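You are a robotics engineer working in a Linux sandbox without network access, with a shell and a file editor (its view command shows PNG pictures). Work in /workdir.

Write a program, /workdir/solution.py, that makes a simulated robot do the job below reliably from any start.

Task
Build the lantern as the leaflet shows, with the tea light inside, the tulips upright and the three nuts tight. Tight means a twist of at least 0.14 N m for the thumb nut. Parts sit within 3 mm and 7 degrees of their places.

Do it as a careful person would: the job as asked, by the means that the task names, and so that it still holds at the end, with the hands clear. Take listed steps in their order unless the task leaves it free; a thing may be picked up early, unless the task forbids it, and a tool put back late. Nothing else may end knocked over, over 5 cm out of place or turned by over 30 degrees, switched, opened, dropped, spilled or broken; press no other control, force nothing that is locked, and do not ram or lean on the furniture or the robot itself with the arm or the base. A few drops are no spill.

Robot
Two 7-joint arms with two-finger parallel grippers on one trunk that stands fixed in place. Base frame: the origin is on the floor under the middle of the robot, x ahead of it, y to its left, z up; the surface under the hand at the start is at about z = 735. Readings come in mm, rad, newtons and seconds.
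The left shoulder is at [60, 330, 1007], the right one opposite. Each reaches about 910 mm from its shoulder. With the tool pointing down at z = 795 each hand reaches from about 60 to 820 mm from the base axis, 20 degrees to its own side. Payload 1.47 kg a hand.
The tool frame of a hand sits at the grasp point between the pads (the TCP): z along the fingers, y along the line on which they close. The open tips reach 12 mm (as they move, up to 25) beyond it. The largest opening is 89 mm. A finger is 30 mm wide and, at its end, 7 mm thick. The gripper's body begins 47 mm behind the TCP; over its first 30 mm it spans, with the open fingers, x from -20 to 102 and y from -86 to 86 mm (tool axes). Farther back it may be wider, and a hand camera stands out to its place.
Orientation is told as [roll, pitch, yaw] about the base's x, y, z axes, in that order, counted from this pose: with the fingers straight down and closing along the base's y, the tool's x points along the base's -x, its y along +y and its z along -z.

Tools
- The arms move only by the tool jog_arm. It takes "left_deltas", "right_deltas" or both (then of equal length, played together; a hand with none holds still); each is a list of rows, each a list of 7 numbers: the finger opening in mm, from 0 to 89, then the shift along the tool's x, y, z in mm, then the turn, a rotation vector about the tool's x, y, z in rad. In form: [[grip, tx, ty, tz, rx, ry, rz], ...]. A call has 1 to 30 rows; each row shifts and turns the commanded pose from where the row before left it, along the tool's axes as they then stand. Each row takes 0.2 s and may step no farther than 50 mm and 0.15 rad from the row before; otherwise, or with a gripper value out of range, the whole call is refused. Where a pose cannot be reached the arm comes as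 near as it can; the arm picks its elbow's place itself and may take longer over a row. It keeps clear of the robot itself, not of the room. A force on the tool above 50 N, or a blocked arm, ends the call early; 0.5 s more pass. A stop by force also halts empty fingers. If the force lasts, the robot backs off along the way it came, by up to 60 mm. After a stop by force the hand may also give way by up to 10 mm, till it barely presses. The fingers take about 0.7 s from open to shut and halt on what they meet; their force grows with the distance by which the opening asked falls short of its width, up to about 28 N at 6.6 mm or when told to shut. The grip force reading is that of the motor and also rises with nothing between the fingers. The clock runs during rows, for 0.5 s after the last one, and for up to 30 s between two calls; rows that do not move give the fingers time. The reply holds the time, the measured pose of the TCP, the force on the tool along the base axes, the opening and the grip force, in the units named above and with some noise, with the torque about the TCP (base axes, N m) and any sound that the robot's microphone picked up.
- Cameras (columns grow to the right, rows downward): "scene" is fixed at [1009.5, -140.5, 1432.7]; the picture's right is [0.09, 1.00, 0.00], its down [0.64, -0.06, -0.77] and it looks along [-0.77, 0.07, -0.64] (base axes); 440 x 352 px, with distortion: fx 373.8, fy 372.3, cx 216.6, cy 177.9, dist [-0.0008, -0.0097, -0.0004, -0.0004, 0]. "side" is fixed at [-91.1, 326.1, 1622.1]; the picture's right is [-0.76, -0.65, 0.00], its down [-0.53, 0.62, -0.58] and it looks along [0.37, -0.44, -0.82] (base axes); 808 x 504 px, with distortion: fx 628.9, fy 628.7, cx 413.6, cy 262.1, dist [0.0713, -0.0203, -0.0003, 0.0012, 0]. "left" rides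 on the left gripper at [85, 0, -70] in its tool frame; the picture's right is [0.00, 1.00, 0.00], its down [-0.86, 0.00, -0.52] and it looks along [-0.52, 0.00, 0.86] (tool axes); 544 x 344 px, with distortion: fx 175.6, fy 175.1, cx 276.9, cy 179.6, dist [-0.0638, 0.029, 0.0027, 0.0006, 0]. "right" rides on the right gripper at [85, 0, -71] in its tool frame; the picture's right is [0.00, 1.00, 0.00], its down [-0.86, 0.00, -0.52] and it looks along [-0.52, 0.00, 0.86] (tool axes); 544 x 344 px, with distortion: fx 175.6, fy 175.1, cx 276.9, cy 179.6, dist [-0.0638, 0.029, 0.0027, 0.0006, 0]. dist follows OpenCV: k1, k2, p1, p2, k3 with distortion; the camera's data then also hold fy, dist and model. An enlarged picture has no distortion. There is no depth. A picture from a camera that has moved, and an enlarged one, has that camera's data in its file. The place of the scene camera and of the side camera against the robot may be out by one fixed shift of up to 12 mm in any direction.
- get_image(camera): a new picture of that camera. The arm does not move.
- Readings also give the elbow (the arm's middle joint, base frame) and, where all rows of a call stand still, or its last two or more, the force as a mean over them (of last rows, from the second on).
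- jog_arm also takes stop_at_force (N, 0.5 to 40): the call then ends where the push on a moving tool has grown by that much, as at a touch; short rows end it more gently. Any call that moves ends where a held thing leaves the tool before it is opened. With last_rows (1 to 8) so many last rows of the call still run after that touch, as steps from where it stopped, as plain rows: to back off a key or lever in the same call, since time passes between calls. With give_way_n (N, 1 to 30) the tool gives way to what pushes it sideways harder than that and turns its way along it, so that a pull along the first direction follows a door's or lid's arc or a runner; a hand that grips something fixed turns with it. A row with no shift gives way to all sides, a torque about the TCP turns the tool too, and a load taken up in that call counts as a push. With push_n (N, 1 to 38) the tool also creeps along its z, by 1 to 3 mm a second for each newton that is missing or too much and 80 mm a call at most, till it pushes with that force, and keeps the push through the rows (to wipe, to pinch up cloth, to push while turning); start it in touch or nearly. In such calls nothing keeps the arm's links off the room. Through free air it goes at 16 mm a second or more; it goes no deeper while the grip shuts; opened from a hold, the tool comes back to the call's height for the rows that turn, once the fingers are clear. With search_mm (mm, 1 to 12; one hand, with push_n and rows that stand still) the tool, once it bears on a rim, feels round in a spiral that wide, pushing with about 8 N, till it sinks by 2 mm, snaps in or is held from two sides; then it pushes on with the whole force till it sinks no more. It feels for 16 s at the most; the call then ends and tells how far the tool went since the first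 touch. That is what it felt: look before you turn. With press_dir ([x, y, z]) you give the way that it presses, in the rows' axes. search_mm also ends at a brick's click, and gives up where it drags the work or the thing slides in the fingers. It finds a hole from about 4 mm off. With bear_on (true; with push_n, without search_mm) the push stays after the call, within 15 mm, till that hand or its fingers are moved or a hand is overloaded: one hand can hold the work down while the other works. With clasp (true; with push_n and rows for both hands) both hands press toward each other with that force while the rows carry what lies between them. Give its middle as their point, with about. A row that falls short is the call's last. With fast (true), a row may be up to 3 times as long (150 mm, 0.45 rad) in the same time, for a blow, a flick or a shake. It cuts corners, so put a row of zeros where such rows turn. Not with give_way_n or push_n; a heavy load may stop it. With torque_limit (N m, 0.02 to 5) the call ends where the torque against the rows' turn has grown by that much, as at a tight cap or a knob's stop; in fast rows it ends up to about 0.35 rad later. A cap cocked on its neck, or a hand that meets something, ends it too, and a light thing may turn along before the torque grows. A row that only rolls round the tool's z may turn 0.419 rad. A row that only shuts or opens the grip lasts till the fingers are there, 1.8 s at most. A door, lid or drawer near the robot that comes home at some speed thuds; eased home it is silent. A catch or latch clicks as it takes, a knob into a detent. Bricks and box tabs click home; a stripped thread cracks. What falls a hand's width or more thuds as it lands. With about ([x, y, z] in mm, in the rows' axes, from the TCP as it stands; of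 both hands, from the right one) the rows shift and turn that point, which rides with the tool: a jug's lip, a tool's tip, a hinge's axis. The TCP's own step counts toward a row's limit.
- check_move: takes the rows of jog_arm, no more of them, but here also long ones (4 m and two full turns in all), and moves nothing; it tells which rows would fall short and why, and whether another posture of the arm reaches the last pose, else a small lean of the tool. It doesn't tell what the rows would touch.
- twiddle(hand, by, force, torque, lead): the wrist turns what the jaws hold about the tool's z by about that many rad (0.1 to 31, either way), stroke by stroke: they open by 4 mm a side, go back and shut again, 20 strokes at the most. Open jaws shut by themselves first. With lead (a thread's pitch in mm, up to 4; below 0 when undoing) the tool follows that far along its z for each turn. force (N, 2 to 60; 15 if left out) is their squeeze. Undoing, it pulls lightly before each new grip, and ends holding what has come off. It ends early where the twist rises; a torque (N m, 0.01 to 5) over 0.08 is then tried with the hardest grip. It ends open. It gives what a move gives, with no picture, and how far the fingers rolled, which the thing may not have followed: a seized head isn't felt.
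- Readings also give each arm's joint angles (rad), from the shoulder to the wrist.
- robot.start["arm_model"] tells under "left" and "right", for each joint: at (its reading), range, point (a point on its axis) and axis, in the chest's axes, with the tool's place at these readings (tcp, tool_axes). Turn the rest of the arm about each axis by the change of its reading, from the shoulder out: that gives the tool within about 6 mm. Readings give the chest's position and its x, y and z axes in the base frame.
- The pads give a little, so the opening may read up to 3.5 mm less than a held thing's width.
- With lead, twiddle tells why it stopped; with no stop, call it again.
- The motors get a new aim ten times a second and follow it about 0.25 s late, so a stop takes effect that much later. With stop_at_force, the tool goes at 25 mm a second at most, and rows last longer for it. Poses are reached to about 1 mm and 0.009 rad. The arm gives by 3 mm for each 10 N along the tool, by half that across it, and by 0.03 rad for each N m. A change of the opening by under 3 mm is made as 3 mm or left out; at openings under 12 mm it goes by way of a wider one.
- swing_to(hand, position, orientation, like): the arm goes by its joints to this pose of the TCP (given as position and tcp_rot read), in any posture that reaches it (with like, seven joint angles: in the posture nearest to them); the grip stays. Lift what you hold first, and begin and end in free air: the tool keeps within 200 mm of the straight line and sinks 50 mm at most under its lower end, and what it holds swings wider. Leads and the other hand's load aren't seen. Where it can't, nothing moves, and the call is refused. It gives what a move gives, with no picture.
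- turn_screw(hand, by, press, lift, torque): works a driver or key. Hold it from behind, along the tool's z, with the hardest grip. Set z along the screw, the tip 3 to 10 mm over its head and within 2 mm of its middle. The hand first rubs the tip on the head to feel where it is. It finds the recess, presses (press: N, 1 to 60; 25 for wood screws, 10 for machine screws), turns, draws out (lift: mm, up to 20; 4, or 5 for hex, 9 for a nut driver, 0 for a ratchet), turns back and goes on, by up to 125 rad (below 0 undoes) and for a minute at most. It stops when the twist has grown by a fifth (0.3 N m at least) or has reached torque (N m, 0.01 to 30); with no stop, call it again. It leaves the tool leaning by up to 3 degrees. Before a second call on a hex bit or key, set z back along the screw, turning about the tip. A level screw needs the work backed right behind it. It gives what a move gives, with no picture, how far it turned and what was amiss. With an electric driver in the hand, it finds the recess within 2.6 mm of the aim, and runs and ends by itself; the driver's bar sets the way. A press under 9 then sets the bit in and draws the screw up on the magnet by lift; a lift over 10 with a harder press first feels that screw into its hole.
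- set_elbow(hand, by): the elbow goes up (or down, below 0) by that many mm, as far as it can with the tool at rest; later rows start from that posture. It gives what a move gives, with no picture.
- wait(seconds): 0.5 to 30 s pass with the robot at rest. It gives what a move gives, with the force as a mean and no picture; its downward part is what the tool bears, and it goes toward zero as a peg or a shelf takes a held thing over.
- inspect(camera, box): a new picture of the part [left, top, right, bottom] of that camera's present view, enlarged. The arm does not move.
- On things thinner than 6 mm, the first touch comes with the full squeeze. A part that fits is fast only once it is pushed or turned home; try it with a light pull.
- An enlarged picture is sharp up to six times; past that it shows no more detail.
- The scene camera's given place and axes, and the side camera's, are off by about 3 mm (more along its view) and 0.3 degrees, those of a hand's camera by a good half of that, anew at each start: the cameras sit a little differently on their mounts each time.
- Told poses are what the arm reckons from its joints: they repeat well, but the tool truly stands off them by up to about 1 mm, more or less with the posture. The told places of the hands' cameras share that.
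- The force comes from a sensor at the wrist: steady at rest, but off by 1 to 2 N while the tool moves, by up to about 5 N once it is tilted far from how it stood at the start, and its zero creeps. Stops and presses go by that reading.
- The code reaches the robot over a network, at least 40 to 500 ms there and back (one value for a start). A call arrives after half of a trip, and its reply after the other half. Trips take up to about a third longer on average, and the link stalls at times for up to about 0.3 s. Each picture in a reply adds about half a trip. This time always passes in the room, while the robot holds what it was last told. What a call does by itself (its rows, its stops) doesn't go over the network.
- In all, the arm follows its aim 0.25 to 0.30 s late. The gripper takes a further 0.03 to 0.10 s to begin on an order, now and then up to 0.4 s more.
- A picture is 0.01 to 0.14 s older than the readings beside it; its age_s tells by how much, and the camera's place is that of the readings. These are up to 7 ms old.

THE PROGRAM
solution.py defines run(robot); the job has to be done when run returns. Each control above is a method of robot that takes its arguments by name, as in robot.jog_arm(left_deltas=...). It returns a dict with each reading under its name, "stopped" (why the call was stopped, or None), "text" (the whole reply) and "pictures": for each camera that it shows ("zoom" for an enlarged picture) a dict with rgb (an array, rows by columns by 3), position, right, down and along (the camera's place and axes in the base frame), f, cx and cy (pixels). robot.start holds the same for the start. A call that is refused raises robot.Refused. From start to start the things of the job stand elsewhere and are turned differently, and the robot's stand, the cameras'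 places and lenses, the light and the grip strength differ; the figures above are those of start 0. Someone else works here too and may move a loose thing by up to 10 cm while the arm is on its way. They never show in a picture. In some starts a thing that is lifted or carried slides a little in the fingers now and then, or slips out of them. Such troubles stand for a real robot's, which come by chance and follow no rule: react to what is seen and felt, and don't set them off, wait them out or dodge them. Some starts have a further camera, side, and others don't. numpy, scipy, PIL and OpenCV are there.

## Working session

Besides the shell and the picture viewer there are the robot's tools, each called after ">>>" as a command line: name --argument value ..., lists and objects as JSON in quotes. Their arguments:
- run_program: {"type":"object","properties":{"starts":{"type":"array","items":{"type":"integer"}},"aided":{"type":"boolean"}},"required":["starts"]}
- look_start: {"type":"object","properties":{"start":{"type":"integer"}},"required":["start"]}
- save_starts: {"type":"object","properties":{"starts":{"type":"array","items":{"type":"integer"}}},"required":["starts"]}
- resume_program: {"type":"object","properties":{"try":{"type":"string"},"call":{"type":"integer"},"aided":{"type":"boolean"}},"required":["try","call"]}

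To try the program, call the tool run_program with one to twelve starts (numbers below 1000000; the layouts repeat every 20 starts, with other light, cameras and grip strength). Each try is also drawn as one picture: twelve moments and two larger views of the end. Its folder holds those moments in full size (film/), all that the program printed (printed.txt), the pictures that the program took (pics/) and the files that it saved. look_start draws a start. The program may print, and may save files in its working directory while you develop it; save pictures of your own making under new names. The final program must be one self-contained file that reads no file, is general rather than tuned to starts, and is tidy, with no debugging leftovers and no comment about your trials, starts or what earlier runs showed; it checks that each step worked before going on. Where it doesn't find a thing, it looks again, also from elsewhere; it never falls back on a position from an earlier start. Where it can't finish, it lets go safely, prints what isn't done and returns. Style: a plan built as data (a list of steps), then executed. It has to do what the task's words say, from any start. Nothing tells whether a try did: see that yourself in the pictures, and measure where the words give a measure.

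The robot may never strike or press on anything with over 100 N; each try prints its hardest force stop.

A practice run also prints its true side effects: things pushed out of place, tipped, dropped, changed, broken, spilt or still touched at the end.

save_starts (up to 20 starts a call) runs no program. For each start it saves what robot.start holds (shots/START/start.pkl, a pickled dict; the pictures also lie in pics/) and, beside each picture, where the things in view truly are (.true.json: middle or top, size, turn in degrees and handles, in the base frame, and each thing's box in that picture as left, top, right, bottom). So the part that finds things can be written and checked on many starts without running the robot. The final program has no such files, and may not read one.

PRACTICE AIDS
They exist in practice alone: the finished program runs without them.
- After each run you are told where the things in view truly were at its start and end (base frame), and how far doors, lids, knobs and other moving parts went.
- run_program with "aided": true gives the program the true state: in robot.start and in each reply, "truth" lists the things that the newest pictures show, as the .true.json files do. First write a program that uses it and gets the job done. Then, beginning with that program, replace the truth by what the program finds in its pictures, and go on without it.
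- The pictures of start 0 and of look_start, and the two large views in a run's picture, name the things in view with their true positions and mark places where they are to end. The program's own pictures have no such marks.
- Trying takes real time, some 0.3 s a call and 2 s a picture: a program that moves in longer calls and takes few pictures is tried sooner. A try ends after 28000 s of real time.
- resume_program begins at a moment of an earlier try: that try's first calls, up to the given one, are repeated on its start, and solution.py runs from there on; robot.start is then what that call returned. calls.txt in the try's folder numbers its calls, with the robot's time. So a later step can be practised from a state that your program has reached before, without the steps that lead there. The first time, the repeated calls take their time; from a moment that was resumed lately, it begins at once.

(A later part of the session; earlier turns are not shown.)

```bash
cd /workdir && cat src/00*.py src/10*.py src/15*.py
```

```text
"""Builds the tulip lantern of the leaflet with a two-armed robot.

Parts are found by colour, measured by fitting their edges in the hand
cameras' pictures, and set in place by touch.  Lengths are in mm, poses are
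4 x 4 matrices in the base frame, and a part's frame sits under its middle.
"""
from contextlib import contextmanager, suppress
from dataclasses import dataclass, replace
from functools import cache, cached_property
from itertools import product

import cv2
import numpy as np
from numpy.lib.stride_tricks import sliding_window_view
from scipy.ndimage import gaussian_filter1d
from scipy.optimize import least_squares
from scipy.spatial import ConvexHull, Delaunay
from scipy.spatial.transform import Rotation
from scipy.stats.qmc import Halton


class Trouble(Exception):
    """An attempt went wrong; the step may be tried again."""


class OutOfReach(Trouble):
    """The arm cannot go there, and has not moved."""


# ---------------------------------------------------------------- geometry

X, Y, Z = np.eye(3)
FINGERS_DOWN = np.diag([-1.0, 1.0, -1.0, 1.0])


def unit(v):
    return v / np.maximum(np.linalg.norm(v, axis=-1, keepdims=True), 1e-9)


def shift(*v):
    pose = np.eye(4)
    pose[:3, 3] = np.hstack(v)
    return pose


def twist(vector):
    pose = np.eye(4)
    pose[:3, :3] = Rotation.from_rotvec(vector).as_matrix()
    return pose


def turn(axis, degrees):
    return twist(unit(np.asarray(axis, float)) * np.radians(degrees))


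def attitude(pose):
    return shift(-pose[:3, 3]) @ pose


def inverse(pose):
    return np.linalg.inv(pose)


def apply(pose, points):
    return np.asarray(points, float) @ pose[:3, :3].T + pose[:3, 3]


def raised(pose, height):
    return shift(0, 0, height) @ pose


def about(point, rotation):
    return shift(point) @ rotation @ shift(-np.asarray(point, float))


def rotation_vector(pose):
    return Rotation.from_matrix(pose[:3, :3]).as_rotvec()


def distance(a, b):
    return float(np.linalg.norm(np.asarray(a, float) - b))


def angle(a, b):
    return float(np.degrees(np.arccos(np.clip(unit(a) @ unit(b), -1, 1))))


def heading(v):
    return float(np.degrees(np.arctan2(v[1], v[0])))


def direction(degrees):
    return turn(Z, degrees)[:3, 0]


def wrap(degrees, period=360):
    return (degrees + period / 2) % period - period / 2


def align(a, b):
    """The shortest rotation that takes direction a to direction b."""
    return turn(np.cross(a, b) + 1e-8 * X, angle(a, b))


def pointing(yaw, lean=0.0):
    """Tool attitude with the fingers down; a positive lean lifts the camera."""
    return turn(Z, yaw) @ turn(Y, lean) @ FINGERS_DOWN


# ------------------------------------------------------- the robot's sizes

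WIDE_OPEN = 89.0
PAD = 15.0
ELBOW_TUCK = 25.0
EDGE_CONTRAST = 2.0
FIT_NOISE = 0.03
FIXED = 0.01


def fingertip(opening):
    """How far the finger tips reach beyond the TCP; they swing on 55 mm links."""
    return np.sqrt(55.0 ** 2 - (opening / 2 - 8.5) ** 2) - 30.0


@cache
def gripper_boxes(opening):
    """Boxes (low, high) in the tool's frame: fingers, body and, last, the camera."""
    pad, tip = opening / 2, fingertip(opening)
    finger = [((-PAD, pad, tip - 6), (PAD, pad + 7, tip)),
              ((-16, pad, tip - 22), (16, pad + 10, tip - 6)),
              ((-16, pad, tip - 42), (16, pad + 17, tip - 22)),
              ((-13, pad + 4, -47), (13, pad + 42, tip - 42))]
    boxes = [np.sort(np.array(box, float) * [1, side, 1], 0) for box in finger for side in (1, -1)]
    return boxes + [np.array([(-22.0, -60, -77), (22, 60, -47)]),
                    np.array([(-60.0, -70, -220), (45, 70, -77)]),
                    np.array([(20.0, -25, -130), (104, 25, -47)])]


@cache
def gripper_points(opening):
    lattice = np.array(list(product(np.linspace(0, 1, 9), (0, 1), np.linspace(0, 1, 4))))
    return np.vstack([low + lattice * (high - low) for low, high in gripper_boxes(opening)])


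def clearance(tool, opening, points):
    """The least gap between the points and the gripper on its way in along its z."""
    points = apply(inverse(tool), points)
    gaps = [np.maximum(np.maximum(low - 200 * Z - points, points - high), 0)
            for low, high in gripper_boxes(opening)]
    return float(np.linalg.norm(gaps, axis=2).min(initial=99.0))


# ------------------------------------------------------------ edge models

def polygon(sides, first=0.0):
    return np.array([direction(first + 360 * k / sides)[:2] for k in range(sides)])


def rectangle(length, width):
    return np.array([(1, -1), (1, 1), (-1, 1), (-1, -1)]) * [length / 2, width / 2]


CIRCLE, HEXAGON = polygon(40), polygon(6)


def lathe(profile, section=CIRCLE):
    """Edge samples of a body whose section is scaled along a (scale, z) profile.

    The profile has the body on its left, and its two ends only give the faces
    next to the first and last rim.  A row holds a point, its piece of edge,
    the normals of the faces that meet there, and 1 if they meet sharply.
    """
    rims = np.array([[(*(scale * corner), z) for corner in section] for scale, z in profile])
    sides = np.pad(np.roll(section, -1, 0) - section, [(0, 0), (0, 1)])
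    faces = unit(np.cross(sides, np.diff(rims, axis=0)))
    lines = [(rims[k, j - 1], rims[k, j], faces[k - 1, j - 1], faces[k, j - 1])
             for k in range(1, len(rims) - 1) for j in range(len(section))]
    lines += [(rims[k, j], rims[k + 1, j], faces[k, j - 1], faces[k, j])
              for k in range(1, len(rims) - 2) for j in range(len(section))]
    rows = []
    for a, b, first, second in lines:
        count = int(np.ceil(distance(a, b) / 2.0)) if first @ second < 0.99999 else 0
        rows += [np.r_[a + (b - a) * (k + 0.5) / count, (b - a) / count, first, second,
                       first @ second < 0.9] for k in range(count)]
    return np.array(rows)


def rim(scale, z, section=CIRCLE):
    """The outline of a face that looks up, or of a hole in it."""
    edges = lathe([(scale, z - 1), (scale, z), (0, z)], section)
    edges[:, 6:9] = Z
    return edges


def block(scale, low, high, section=CIRCLE):
    return lathe([(0, low), (scale, low), (scale, high), (0, high)], section)


def placed(pose, edges):
    vectors = edges[:, 3:12].reshape(-1, 3, 3) @ pose[:3, :3].T
    return np.hstack([apply(pose, edges[:, :3]), vectors.reshape(-1, 9), edges[:, 12:]])


def around(edges, radius, angles=range(0, 360, 60)):
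    return np.vstack([placed(turn(Z, a) @ shift(radius, 0, 0), edges) for a in angles])


def both_ends(edges, height):
    return np.vstack([edges, placed(about([0, 0, height / 2], turn(X, 180)), edges)])


# --------------------------------------------------------------- the parts

@dataclass(frozen=True, eq=False)
class Hold:
    """A place to pinch a part: the pads close on the frame's origin, along its y."""

    frame: np.ndarray
    width: float
    overlap: float           # how far the finger tips reach past the origin
    leans: tuple = (0,)      # how the fingers may lean, in degrees, while they fit the part
    short: tuple = (0,)      # how far above its seat the part may be left to slide home


@dataclass(frozen=True, eq=False)
class Kind:
    """A sort of part: how it looks, how it may lie and where the fingers take it."""

    name: str
    colour: str
    edges: np.ndarray
    attitudes: list
    holds: list
    period: float = 0        # the turn that leaves it looking the same; 0 if it is round
    steady: float = 0        # the tilt from which it falls back on its foot
    reversible: bool = False
    sheet: bool = False
    holder: np.ndarray = None

    @cached_property
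    def height(self):
        return float(self.edges[:, 2].max())

    @cached_property
    def middle(self):
        return Z * self.height / 2

    @cached_property
    def radius(self):
        return float(np.linalg.norm(self.edges[:, :2], axis=1).max())

    @cached_property
    def size(self):
        return float(np.linalg.norm(self.edges[:, :3] - self.middle, axis=1).max())

    @cached_property
    def bite(self):
        """How far it can slide in the usual hold before it is lost."""
        return self.height - self.holds[0].frame[2, 3] + self.holds[0].overlap

    @cached_property
    def points(self):
        return self.edges[::1 + len(self.edges) // 150, :3]

    @cached_property
    def shell(self):
        """Points round what shows its colour; the tea light's side is a mirror."""
        return self.edges[:, :3] if self.colour != "white" else block(19, 18, 19)[:, :3]

    @cached_property
    def body(self):
        """Points spread evenly inside the shell."""
        points = self.shell.min(0) + Halton(3, scramble=False).random(600) * np.ptp(self.shell, 0)
        return points[Delaunay(self.shell).find_simplex(points) >= 0][:80]

    def contains(self, point):
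        """Whether a point of its own frame lies in it or within 5 mm of it."""
        faces = ConvexHull(self.points).equations
        return bool(np.all(faces[:, :3] @ point + faces[:, 3] < 5))

    @cached_property
    def marks(self):
        """The edges that tell how far it has slid; a sheet is seen edge on, so its corners do."""
        if not self.sheet:
            return self.edges
        corners = self.edges[abs(self.edges[:, 4]) > 1]
        spread = [placed(shift(0, y, 0), corners) for y in np.linspace(-0.4, 0.4, 9)]
        return np.vstack([self.edges[::12], *spread])


@dataclass(eq=False)
class Part:
    kind: Kind
    pose: np.ndarray
    merit: float = 1.0

    @property
    def middle(self):
        return apply(self.pose, self.kind.middle)

    @property
    def points(self):
        return apply(self.pose, self.kind.points)


def turned(period, step):
    return [turn(Z, yaw) for yaw in range(0, period, step)]


def tilted(tilts, period=360, step=18):
    return [yaw @ turn(X, tilt) for tilt in tilts for yaw in turned(period, step)]


def rod_tip(flat, chamfer):
    return lathe([(2.5, -9), (2.5, -8), (2.5, -chamfer), (flat, 0), (0, 0)], polygon(24))


def rod_top(index):
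    """In the lantern's frame, the even rods are the long, threaded ones."""
    return ROD_CIRCLE * direction(60 * index) + Z * (SHORT_ROD if index % 2 else LONG_ROD)


ROD_CIRCLE, SHORT_ROD, LONG_ROD = 62.0, 105.8, 120.0
PLATE, LEDGE, PEDESTAL, POST_TOP, RING_TOP = 16.0, 19.5, 52.0, 100.0, 108.0
TIPS = rod_tip(1.5, 1.5), rod_tip(1.0, 1.8)
BASE = np.vstack([block(78.4, 3, PLATE, HEXAGON), block(27.6, 48, 54),
                  around(block(2.5, PLATE, LONG_ROD, polygon(16)), ROD_CIRCLE, (0, 120, 240)),
                  around(block(2.5, PLATE, SHORT_ROD, polygon(16)), ROD_CIRCLE, (60, 180, 300))])
BASE_AND_JIG = np.vstack([BASE[::5], rim(90, 8, HEXAGON)[::3]])[:, :3]

UPRIGHT = [np.eye(4)]
POST_END = np.vstack([around(rim(2.95, 84, polygon(3, 180)), 7.97),
                      rim(5.22, 84, polygon(12)), rim(3.02, 84, polygon(12))])
POST_SIDES = lathe([(9.78, -1), (9.78, 0), (9.78, 84), (9.78, 85)], polygon(12, 15))

POST_EDGES = np.vstack([POST_SIDES[abs(POST_SIDES[:, 5]) < 0.1], POST_SIDES[::8],
                        both_ends(POST_END, 84)])

POST = Kind(
    "post", "brass", POST_EDGES, turned(60, 10) + tilted([90], 180, 10),
    [Hold(shift(0, 0, z) @ turn(Z, yaw), 18.9, 14, (0, 15, 30, 45, 60) if z > 50 else ())
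     for z, yaw in [(60, 30), (72, 30), (66, 0), (42, 30), (42, 0)]],
    period=60, steady=3, reversible=True, holder=block(2.6, 0, 15, polygon(4)))
BLUE_PANEL = Kind(
    "blue panel", "blue", block(1, 0, 79, rectangle(51, 2)), turned(180, 10) + tilted([90], 180, 10),
    [Hold(shift(0, 0, 55), 2, 12, (0, 15)),
     Hold(shift(0, 0, 62) @ turn(Z, 90), 51, 4, (30, 45, 60), (44, 50, 56, 62)),
     *[Hold(shift(0, 0, z) @ turn(Z, 90), 51, 4, ()) for z in (40, 17)],
     *[Hold(shift(x, 0, 39.5) @ turn(X, 90), 79, 4, ()) for x in (0, 18)],
     *[Hold(shift(x, 0, z), 2, 5, ()) for x, z in [(0, 72), (18, 40), (0, 7), (18, 72), (18, 7)]]],
    period=180, sheet=True, holder=block(1, 0, 13.5, rectangle(62, 13)))
YELLOW_PANEL = replace(BLUE_PANEL, name="yellow panel", colour="brass")
CUP = Kind(
    "cup", "brass",
    lathe([(0, 0), (21.8, 0), (22.9, 1.1), (22.9, 12), (21.1, 12), (20.1, 10.5), (20.1, 0)]),
    UPRIGHT + tilted([12, 22, 32]) + [turn(X, 180)], [Hold(shift(0, 0, 8), 45.8, 4)], steady=45)
TEA_LIGHT = Kind(
    "tea light", "white", np.vstack([rim(19.1, 19.2, polygon(120)), block(19.1, 0, 19.2)[::7]]),
    UPRIGHT + tilted([25]), [Hold(shift(0, 0, 14), 38, 2.5)], steady=45)
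RING = Kind(
    "ring", "dark",
    np.vstack([lathe([(43.8, 0), (76.1, 0), (76.1, 8), (43.8, 8), (43.8, 0), (76.1, 0)], HEXAGON),
               both_ends(around(rim(3.05, 8), ROD_CIRCLE), 8)]),
    turned(60, 3), [Hold(shift(0, 52, 5) @ face, 28, 3.5) for face in turned(360, 180)],
    period=60, steady=45, reversible=True)
NUT = Kind(
    "nut", "brass", np.vstack([block(10.1, 0, 12), both_ends(rim(2.7, 12), 12)]),
    UPRIGHT + tilted([30, 60], 360, 30) + tilted([90], 180, 10),
    [Hold(shift(0, 0, 6), 20, 3), Hold(shift(0, 0, 6) @ turn(X, 90), 12, 3, ())],
    steady=35, reversible=True)
ROOF = Kind(
    "roof", "blue", np.vstack([rim(47.1, 8.5), rim(15.1, 48.2), block(36, 0, 6)[:120:20]]),
    UPRIGHT + tilted([8, 16]), [Hold(shift(0, 0, 47), 30, 10, (0, 15))], steady=30)

KINDS = {CUP: 1, TEA_LIGHT: 1, POST: 6, BLUE_PANEL: 3, YELLOW_PANEL: 3, RING: 1, NUT: 3, ROOF: 1}

TABLE, BOARD_THICKNESS, TABLE_MARGIN = 735.0, 12.0, 150.0
BOARD_GREEN = np.array([72.0, 92.0, 76.0])
CRUISE, CARRY = 55.0, 30.0
```

```bash
cd /workdir && cat src/20*.py src/25*.py
```

```text
# ------------------------------------------------------------------ vision

def sample(image, uv):
    uv = np.asarray(uv, np.float32)
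    return cv2.remap(image, uv[..., 0], uv[..., 1], cv2.INTER_LINEAR,
                     borderMode=cv2.BORDER_REPLICATE)


def hull(points):
    return cv2.convexHull(np.float32(points).reshape(-1, 2))[:, 0]


def patches(mask):
    """The outlines of a mask's patches, leaving out holes and specks."""
    contours, _ = cv2.findContours(np.uint8(mask), cv2.RETR_LIST, cv2.CHAIN_APPROX_SIMPLE)
    return [contour for contour in contours if cv2.contourArea(contour, oriented=True) < -25]


def likeness(a, b):
    """The share that the convex hulls of two sets of pixels have in common."""
    a, b = hull(a), hull(b)
    common = max(cv2.intersectConvexConvex(a, b)[0], 0.0)
    return common / max(cv2.contourArea(a) + cv2.contourArea(b) - common, 1.0)


class View:
    """One picture with its camera; hand cameras also know the fingers in it."""

    def __init__(self, picture, tool=None, opening=None, mount=np.eye(4)):
        self.rgb = np.asarray(picture["rgb"], np.float32)
        self.focal = np.array([picture["f"], picture.get("fy", picture["f"])])
        self.middle = np.array([picture["cx"], picture["cy"]]) - 0.5
        self.lens = np.asarray(picture.get("dist", np.zeros(5)), float)
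        axes = np.column_stack([picture[k] for k in ("right", "down", "along")])
        self.told = shift(picture["position"]) @ twist(rotation_vector(axes))
        self.pose = self.told @ mount
        self.tool, self.opening = tool, opening

    @property
    def eye(self):
        return self.pose[:3, 3]

    def project(self, points):
        p = (np.asarray(points, float) - self.eye) @ self.pose[:3, :3]
        x, y = np.moveaxis(p[..., :2] / np.maximum(p[..., 2:], 1.0), -1, 0)
        k1, k2, p1, p2, k3 = self.lens
        r2 = np.minimum(x * x + y * y, 9.0)
        radial = 1 + r2 * (k1 + r2 * (k2 + r2 * k3))
        bent = np.stack([x * radial + 2 * p1 * x * y + p2 * (r2 + 2 * x * x),
                         y * radial + 2 * p2 * x * y + p1 * (r2 + 2 * y * y)], -1)
        return bent * self.focal + self.middle

    def on_level(self, pixel, z):
        """Where the ray through a pixel meets the height z."""
        seen = ((np.asarray(pixel, float) - self.middle) / self.focal).reshape(1, 1, 2)
        ray = self.pose[:3, :3] @ np.append(cv2.undistortPoints(seen, np.eye(3), self.lens), 1)
        return self.eye + ray * (z - self.eye[2]) / ray[2]

    def pixels_per_mm(self, point):
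        return self.focal[0] / max((point - self.eye) @ self.pose[:3, 2], 1.0)

    def shows(self, points):
        """Which points lie in the picture and not behind the gripper."""
        uv = self.project(points)
        shown = np.all((uv > 3) & (uv < np.array(self.rgb.shape[1::-1]) - 4), -1)
        if self.tool is not None:
            eye = apply(inverse(self.tool), self.eye)
            rays = apply(inverse(self.tool), points) - eye + 1e-9
            for low, high in gripper_boxes(self.opening)[:-1]:
                a, b = (low - eye) / rays, (high - eye) / rays
                enter, leave = np.minimum(a, b).max(-1), np.maximum(a, b).min(-1)
                shown &= (enter > leave) | (enter > 1) | (leave < 0)
        return shown

    @cached_property
    def masks(self):
        """Where the picture has each colour; the board's green tells the light."""
        def shades(rgb):
            return cv2.split(cv2.cvtColor(np.float32(rgb / 255), cv2.COLOR_RGB2HSV))

        smooth = cv2.GaussianBlur(self.rgb, (0, 0), 0.8)
        hue, depth, light = shades(smooth)
        green = (abs(hue - 135) < 50) & (abs(depth - 0.26) < 0.14) & (light > 0.1)
        if green.mean() > 0.05:
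            hue, depth, light = shades(smooth * BOARD_GREEN / np.median(smooth[green], 0))
        even = cv2.morphologyEx(light, cv2.MORPH_GRADIENT, np.ones((3, 3))) < 0.08
        masks = {
            "green": (abs(hue - 135) < 35) & (depth > 0.12) & (light > 0.15),
            "brass": (abs(hue - 66) < 29) & (depth > 0.3) | (abs(hue - 30) < 15) & (depth > 0.6),
            "blue": (abs(hue - 222) < 28) & (depth > 0.3) & (light > 0.12),
            "white": cv2.dilate(np.uint8((depth < 0.2) & (light > 0.55) & even), np.ones((2, 2))),
            "dark": ((abs(hue - 135) > 50) | (depth < 0.08)) & (depth < 0.35) & (light < 0.45)}
        for colour, mask in masks.items():
            masks[colour] = cv2.medianBlur(np.uint8(mask), 3 if colour == "white" else 5)
        for outline in patches(masks["blue"]):
            cv2.fillConvexPoly(masks["blue"], cv2.convexHull(outline), 1)
        for colour in ("brass", "dark"):
            cv2.drawContours(masks[colour], patches(masks[colour]), -1, 1, cv2.FILLED)
        return masks

    @cached_property
    def evidence(self):
        """Per colour and pixel: 1 for a new part's being there, down to -1 against it."""
        against = -0.4 - 0.6 * self.masks["green"]
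        return {colour: np.pad(np.float32(np.where(mask, 1, against))[1:-1, 1:-1], 1)
                for colour, mask in self.masks.items()}

    def silhouette(self, points, margin=0):
        outline = np.int32(np.rint(hull(np.clip(self.project(points), -5000, 5000))))
        mask = cv2.fillConvexPoly(np.zeros(self.rgb.shape[:2], np.uint8), outline, 1)
        return cv2.polylines(mask, [outline], True, 1, 1 + 2 * margin) > 0

    def explain(self, colour, points):
        """Strikes out the pixels that a known thing accounts for."""
        inside = self.silhouette(points, 2)
        for shade, evidence in self.evidence.items():
            evidence[inside & ((evidence < 0) | (shade == colour))] = -0.12

    def weigh(self, colour, points):
        """Pixels for and against a thing, all of its pixels, and the colour's share round it."""
        evidence = self.evidence[colour]
        inside = evidence[self.silhouette(points)]
        fringe = evidence[self.silhouette(points, 5) & ~self.silhouette(points, 2)]
        spill = np.sum(fringe > 0) / max(len(fringe), 1)
        return np.sum(inside > 0), -inside[inside < 0].sum(), len(inside), spill

    def outline(self, edges, pose, count):
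        """Evenly spread points on the visible edges, their pixels and normals."""
        rays = apply(inverse(pose), self.eye) - edges[:, 0:3]
        first, second = ((edges[:, k:k + 3] * rays).sum(1) > 0 for k in (6, 9))
        edges = edges[np.where(edges[:, 12] > 0, first | second, first ^ second)]
        edges = edges[self.shows(apply(pose, edges[:, 0:3]))]
        points = apply(pose, edges[:, 0:3])
        uv = self.project(points)
        along = self.project(points + edges[:, 3:6] @ pose[:3, :3].T) - uv
        if len(points) > count:
            run = np.cumsum(np.linalg.norm(along, axis=1))
            pick = np.searchsorted(run, (np.arange(count) + 0.5) * run[-1] / count)
            points, uv, along = points[pick], uv[pick], along[pick]
        return points, uv, unit(along[:, ::-1] * [1, -1])

    def edge_offsets(self, uv, normals, reach):
        """How far along each normal the picture has an edge, and how clearly."""
        span = int(reach) + 4
        steps = np.arange(-span, span + 1)
        lines = uv[:, None] + steps[:, None] * normals[:, None]
        along = (normals[:, ::-1] * [1, -1])[:, None]
        strips = np.array([sample(self.rgb, lines + k * along) for k in (-2, -1, 0, 1, 2)])
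        across = np.linalg.norm(gaussian_filter1d(strips.mean(0), 1.0, 1, order=1), axis=2)
        slant = np.linalg.norm(gaussian_filter1d(strips[3:].mean(0) - strips[:2].mean(0), 1.0, 1),
                               axis=2) / 3
        left, mid, right = across[:, :-2], across[:, 1:-1], across[:, 2:]
        steps = steps[1:-1]
        peak = (mid >= left) & (mid > right) & (np.abs(steps) <= reach)
        strength = np.maximum(mid - slant[:, 1:-1], 0) * peak
        best = np.argmax(np.sqrt(strength) * np.exp(-(steps / reach) ** 2), 1)
        a, b, c, strength = (v[np.arange(len(uv)), best] for v in (left, mid, right, strength))
        fine = np.clip(0.5 * (a - c) / np.minimum(a - 2 * b + c, -1e-6), -0.5, 0.5)
        return steps[best] + fine, strength ** 2 / (strength ** 2 + EDGE_CONTRAST ** 2)

    def edge_field(self, scale):
        """Edge directions (doubled angles) of the picture shrunk by a scale."""
        small = cv2.resize(self.rgb, None, fx=scale, fy=scale, interpolation=cv2.INTER_AREA)
        small = cv2.GaussianBlur(small, (0, 0), 0.7)
        gx, gy = (cv2.Scharr(small, cv2.CV_32F, k, 1 - k) / 32 for k in (1, 0))
        xx, yy, xy = (gx * gx).sum(2), (gy * gy).sum(2), (gx * gy).sum(2)
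        energy = 0.5 * (xx + yy + cv2.dilate(xx + yy, np.ones((3, 3))))
        return np.stack([xx - yy, 2 * xy]) / (energy + (1.5 * EDGE_CONTRAST) ** 2)


def best(fits, count=None):
    """The best of some (score, pose) pairs, or a list of the best few."""
    ranked = sorted(fits, key=lambda fit: -fit[0])
    return ranked[:count] if count else ranked[0]


def sweep(view, edges, poses, middle, reach, grain):
    """Slides each pose over the picture to where it fits best; gives (score, pose) pairs."""
    centres = [apply(pose, middle) for pose in poses]
    density = view.pixels_per_mm(np.mean(centres, 0))
    scale = min(1.0, 1 / (density * grain))
    span = max(1, int(reach * density * scale))
    padded = np.pad(view.edge_field(scale), [(0, 0), (span, span + 2), (span, span + 2)])
    windows = sliding_window_view(padded, (2 * span + 1, 2 * span + 1), (1, 2))
    found = []
    for pose, centre in zip(poses, centres):
        _, uv, n = view.outline(edges, pose, 160)
        u, v = np.rint((uv + 0.5) * scale - 0.5).astype(int).T
        doubled = np.float32([n[:, 0] ** 2 - n[:, 1] ** 2, 2 * n[:, 0] * n[:, 1]])
        scores = np.tensordot(doubled, windows[:, v, u], 2) / max(len(uv), 20)
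        row, column = np.unravel_index(scores.argmax(), scores.shape)
        pixel = view.project(centre) + np.array([column - span, row - span]) / scale
        found.append((float(scores.max()), shift(view.on_level(pixel, centre[2]) - centre) @ pose))
    return found


def crossing(views, sightings):
    """The point nearest to the rays from the cameras through the sightings."""
    rays = [unit(point - view.eye) for view, point in zip(views, sightings)]
    across = [1.001 * np.eye(3) - np.outer(ray, ray) for ray in rays]
    return np.linalg.solve(sum(across), sum(a @ point for a, point in zip(across, sightings)))


def edge_equations(view, edges, pose, reach):
    """Per edge point: place, direction and size of its misfit (mm), and weight."""
    points, uv, normals = view.outline(edges, pose, 400)
    if len(points) < 10:
        return np.zeros((0, 3)), np.zeros((0, 3)), np.zeros(0), np.zeros(0)
    slope = np.stack([((view.project(points + 0.1 * axis) - uv) * normals).sum(1) / 0.1
                      for axis in (X, Y, Z)], 1)
    density = np.linalg.norm(slope, axis=1)
    reach = max(2.0, reach * np.median(density))
    offsets, clarity = view.edge_offsets(uv, normals, reach)
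    weights = clarity / (1 + (2.5 * offsets / reach) ** 2) ** 2
    return points, unit(slope), offsets / density, weights / len(points)


def refine(views, edges, pose, middle, freedom, axes=np.eye(4), reach=2.0):
    """Fits a pose to the edges in the views; gives (share of edges met, pose).

    freedom tells how far the pose may well be off, along (mm) and about
    (degrees) the given axes.
    """
    sigma = np.r_[freedom[:3], np.radians(freedom[3:])]
    frame, moved, score = axes[:3, :3], np.zeros(6), 0.0
    for window in np.geomspace(reach, 0.5, 8).tolist() + [0.5] * 3:
        centre = apply(pose, middle)
        normal, pull, score = np.diag(sigma ** -2), -moved / sigma ** 2, 0.0
        for view in views:
            points, ways, misfit, weights = edge_equations(view, edges, pose, window)
            rows = np.hstack([ways @ frame, np.cross(points - centre, ways) @ frame])
            weighted = rows.T * weights / FIT_NOISE ** 2
            normal, pull = normal + weighted @ rows, pull + weighted @ misfit
            score += weights.sum() / len(views)
        step = np.linalg.solve(normal, pull)
        moved += step
        pose = shift(frame @ step[:3]) @ about(centre, twist(frame @ step[3:])) @ pose
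    return score, pose


def match(views, kind, guesses, reach, grain):
    slid = [sweep(view, kind.edges, guesses, kind.middle, reach, grain) for view in views]
    fits = []
    for pairs in sorted(zip(*slid), key=lambda pairs: -sum(score for score, _ in pairs))[:5]:
        middles = [apply(pose, kind.middle) for _, pose in pairs]
        pose = shift(crossing(views, middles) - middles[0]) @ pairs[0][1]
        freedom = [5, 5, 5, 10, 10, 10 if kind.period else FIXED]
        fits.append(refine(views, kind.edges, pose, kind.middle, freedom, pose, 2 * grain))
    return best(fits)


def locate(views, kind, guesses, reach):
    """Finds a part near one of the guessed poses in views from two sides: (score, pose)."""
    rough = match(views, kind, guesses, reach, 0.4 + kind.size / 80)
    steps = np.array([-2, -1, 0, 1, 2]) * 1.3 / kind.size
    rolls = np.array([-1, 0, 1]) / kind.radius if kind.period else [0]
    nudged = [rough[1] @ about(kind.middle, twist(nudge)) for nudge in product(steps, steps, rolls)]
    return best([rough, match(views, kind, nudged, 3, 0.35)])


def locate_held(view, kind, pose, hold):
    """Finds a held part that may have slid down or sagged between the pads: (score, pose)."""
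    pivot = (pose @ hold.frame)[:3, 3]
    x, y, _ = (apply(pose, kind.middle) - pivot) @ view.tool[:3, :3]
    sag = 30 if abs(x) > 6 else 8 if abs(y) > 6 else 0
    axis = 0 if abs(y) > 6 else 1
    edges = kind.marks if hold is kind.holds[0] else kind.edges
    slides = np.arange(-4, kind.height - hold.frame[2, 3] + hold.overlap, 0.7)
    guesses = [raised(about(pivot, turn(view.tool[:3, axis], tip)) @ pose, -slide)
               for slide, tip in product(slides, np.arange(-sag, sag + 0.1, 1.0))]
    freedom = [0.5, 0.5, 2, 0.3, 0.3, 2 if kind.period else FIXED]
    freedom[3 + axis] += sag / 10
    return best(refine([view], edges, guess, kind.middle, freedom, view.tool, 0.8)
                for _, guess in best(sweep(view, edges, guesses, kind.middle, 1.2, 0.4), 4))


def cover(views, kind, seeds):
    """The pose in which a part covers most of its colour, found by trial and error."""
    chance, count = np.random.default_rng(0), 1500
    spots, turns = chance.choice(seeds, count), Rotation.random(count, chance)
    for step in np.geomspace(0.4, 0.02, 16):
        spots = spots + chance.normal(0, 0.6 * step * kind.size, (count, 3))
        turns = Rotation.from_rotvec(chance.normal(0, step, (count, 3))) * turns
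        points = (kind.body - kind.middle) @ turns.inv().as_matrix() + spots[:, None]
        scores = np.minimum(points[..., 2].min(1) - TABLE, 0) * 10
        for view in views:
            uv = view.project(points)
            spread = (uv - uv.mean(1, keepdims=True)) / view.pixels_per_mm(seeds[0])
            area = np.sqrt(abs(np.linalg.det(spread.swapaxes(1, 2) @ spread))) / uv.shape[1]
            scores += area * sample(view.evidence[kind.colour], uv).mean(1)
        fittest = np.repeat(np.argsort(-scores)[:count // 6], 6)
        spots, turns = spots[fittest], turns[fittest]
    return shift(spots[0]) @ twist(turns[0].as_rotvec()) @ shift(-kind.middle)


def tulip_up(views, kind, pose):
    """A panel's pose, turned so that the green leaves are at its foot."""
    def green(pose):
        leaves = apply(pose, list(product((-11, -9, -7, 7, 9, 11), [0], range(18, 29, 2))))
        rgb = np.vstack([sample(view.rgb, view.project(leaves[None]))[0] for view in views]) + 5
        return np.mean(np.maximum(rgb[:, 1] / rgb[:, [0, 2]].max(1), 1))

    return max(pose, pose @ about(kind.middle, turn(Y, 180)), key=green)


def fit_mount(views, sightings):
    """The camera's error on its mount, and the true place of a point seen in all views."""
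    rays = [unit(apply(inverse(view.pose), point)) for view, point in zip(views, sightings)]

    def errors(x):
        mount = shift(x[3:6]) @ twist(x[6:] / 1000)
        misses = [np.cross(ray, apply(inverse(view.told @ mount), x[:3]))
                  for view, ray in zip(views, rays)]
        return np.r_[np.ravel(misses) / 0.15, x[3:6] / 1.5, x[6:] / 3.0]

    x = least_squares(errors, np.r_[sightings[0], np.zeros(6)], loss="soft_l1", f_scale=2.0).x
    return shift(x[3:6]) @ twist(x[6:] / 1000), x[:3]


# --------------------------------------------------------------- the bench

class Bench:
    """What is known of the board and of the things on and beside it."""

    def __init__(self):
        self.top = TABLE + BOARD_THICKNESS
        self.board, self.half = None, None
        self.lantern = None
        self.loose, self.fitted, self.holders, self.refuted = [], [], [], []

    @property
    def skyline(self):
        """The height of the lantern's top as it stands."""
        return max([self.top + LONG_ROD] + [part.points[:, 2].max() for part in self.fitted])

    def lifted(self, kind, pose):
        """The pose, raised till the part clears all that stands on the board."""
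        return raised(pose, max(0, self.skyline + CARRY - apply(pose, kind.points)[:, 2].min()))

    def find_board(self, views):
        """Fits a rectangle round the green in the views, with its x across and away."""
        corners = []
        for view in views:
            green = [hull(outline) for outline in patches(view.masks["green"])]
            largest = max(map(cv2.contourArea, green), default=0)
            corners += [view.on_level(pixel, self.top)[:2] for outline in green
                        if cv2.contourArea(outline) > 0.08 * largest for pixel in outline]
        if not corners:
            raise Trouble("the board is not to be seen")
        centre, sides, yaw = cv2.minAreaRect(np.float32(corners))
        self.board = shift(centre, self.top) @ turn(Z, wrap(yaw + 90 * (sides[0] > sides[1]), 180))
        self.half = np.sort(sides) / 2

    def overhang(self, points):
        """How far the points lie outside the board; below 0 on it."""
        return (abs(apply(inverse(self.board), points)[..., :2]) - self.half).max(-1)

    def ground(self, points, margin=0.0):
        return self.top - BOARD_THICKNESS * (self.overhang(points) > margin)

    def rested(self, kind, stance, view, pixel):
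        """The pose of a part that lies in this stance with its middle seen at a pixel."""
        stance = stance @ shift(-kind.middle)
        points = apply(stance, kind.edges[:, :3])
        spot = view.on_level(pixel, self.top - points[:, 2].min())
        height = (self.ground(spot + points, -4.0) - points[:, 2]).max()
        return shift(view.on_level(pixel, height)) @ stance

    def recognise(self, view, outline, kind):
        """The poses in which a part that lies as usual would make this patch of colour."""
        pixel, fits = cv2.minAreaRect(outline)[0], []
        for upright in (True, False):
            poses = [self.rested(kind, stance, view, pixel) for stance in kind.attitudes
                     if (stance[2, 2] > 0.999) == upright]
            alike = [(likeness(outline, view.project(apply(pose, kind.shell))), pose) for pose in poses]
            alike = [(share, pose) for share, pose in best(alike, 30) if share > 0.25]
            if alike:
                shares, poses = zip(*alike)
                slid = sweep(view, kind.edges, poses, kind.middle, 5 + kind.size / 4, 1.0)
                fits.append(best((share * score, pose) for share, (score, pose) in zip(shares, slid)))
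        return [pose for _, pose in fits]

    def search(self, views, view, outline, kind):
        """The pose in which a part that lies anyhow would make this patch of colour."""
        pixel = cv2.minAreaRect(outline)[0]
        seeds = [view.on_level(pixel, self.top + height) for height in range(0, 130, 10)]
        views = [other for other in views if other.shows(seeds[2])]
        return [locate(views, kind, [cover(views, kind, seeds)], 6)[1]] if len(views) > 1 else []

    def judge(self, views, kind, pose):
        """A supposed part, with how well its edges and its colour show in the views."""
        views = [view for view in views if view.shows(apply(pose, kind.body)).mean() > 0.7]
        if not views:
            return Part(kind, pose, 0)
        freedom = [3, 3, 1, 1, 1, 3 if kind.period else FIXED]
        score, pose = refine(views, kind.edges, pose, kind.middle, freedom, reach=3.0)
        pro, con, _, spill = np.mean([view.weigh(kind.colour, apply(pose, kind.shell))
                                      for view in views], 0)
        doubts = sum(other.kind is kind and distance(other.middle, apply(pose, kind.middle)) < 15
                     for other in self.refuted)
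        return Part(kind, pose, score * (1 - spill) * (pro / (pro + con + 10)) ** 2 * 0.6 ** doubts)

    def is_new(self, views, part):
        """Whether a part shows where no known one does, and can lie there."""
        counts = [view.weigh(part.kind.colour, apply(part.pose, part.kind.shell)) for view in views]
        taken = any(other.kind.contains(apply(inverse(other.pose), part.middle))
                    for other in self.loose + self.fitted if other.kind is not RING)
        return not taken and self.bears(part) and any(pro > 0.4 * size for pro, _, size, _ in counts)

    def clues(self, views, kind):
        """The unexplained patches of a kind's colour and about its size, the largest first."""
        found = []
        for view in views:
            for outline in patches(view.evidence[kind.colour] > 0):
                spot = view.on_level(cv2.minAreaRect(outline)[0], self.top + 15)
                share = cv2.contourArea(outline) / (kind.size * view.pixels_per_mm(spot)) ** 2
                if 0.1 < share < 5 and self.within_bounds(spot):
                    found.append((share, (view, outline)))
        return [clue for _, clue in best(found, 99)]

    def take_stock(self, views):
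        """Finds the loose parts in the views: the plain ones first, fallen ones last."""
        for view in views:
            view.explain("dark", apply(self.lantern, BASE[BASE[:, 2] < 20, :3]))
            for part in self.fitted:
                view.explain(part.kind.colour, part.points)
        supposed, self.loose = [self.judge(views, part.kind, part.pose) for part in self.loose], []
        for least in (0.25, 0.18, 0.08):
            for kind in filter(self.lacks, KINDS):
                clues = self.clues(views, kind)
                poses = [pose for clue in clues for pose in self.recognise(*clue, kind)]
                if least < 0.1:
                    poses += [pose for clue in clues[:5] for pose in self.search(views, *clue, kind)]
                supposed += [self.judge(views, kind, pose) for pose in poses]
            for part in sorted(supposed, key=lambda part: -part.merit):
                if part.merit > least and self.lacks(part.kind) and self.is_new(views, part):
                    self.loose.append(part)
                    for view in views:
                        view.explain(part.kind.colour, part.points)
        return supposed  #DEV

    def bears(self, part):
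        """Whether the bench or the lantern could hold a part up where it is."""
        highest = LONG_ROD + 10 if self.on_lantern(part) else 20
        return self.within_bounds(part.middle) and -8 < self.headroom(part.points, -4.0) < highest

    def lacks(self, kind):
        return sum(part.kind is kind for part in self.loose + self.fitted) < KINDS[kind]

    def confirm(self, part):
        """Forgets whatever else was thought to lie where this part is."""
        self.loose = [part] + [other for other in self.loose
                               if distance(other.middle, part.middle) > 0.7 * part.kind.size]

    def on_lantern(self, part):
        return distance(part.middle[:2], self.lantern[:2, 3]) < 100

    def within_bounds(self, point):
        x, y, _ = apply(inverse(self.board), point)
        return -self.half[0] - 55 < x < self.half[0] + 25 and abs(y) < self.half[1] + TABLE_MARGIN

    def obstacles(self, part, near):
        """Points on all that stands near a place, but for the given part."""
        leaflet = [(self.half[0] + 15 + 0.6 * z, y, z) for z in range(0, 240, 15) for y in range(-300, 400, 15)]
        points = np.vstack([apply(self.lantern, BASE_AND_JIG), apply(self.board, leaflet)]
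                           + [other.points for other in self.loose + self.fitted if other is not part]
                           + [holder.points[holder.points[:, 2] < self.top + 18] for holder in self.holders])
        return points[np.linalg.norm(points - near, axis=1) < 260]

    def headroom(self, points, margin=2.0):
        return float((points[:, 2] - self.ground(points, margin)).min())
```

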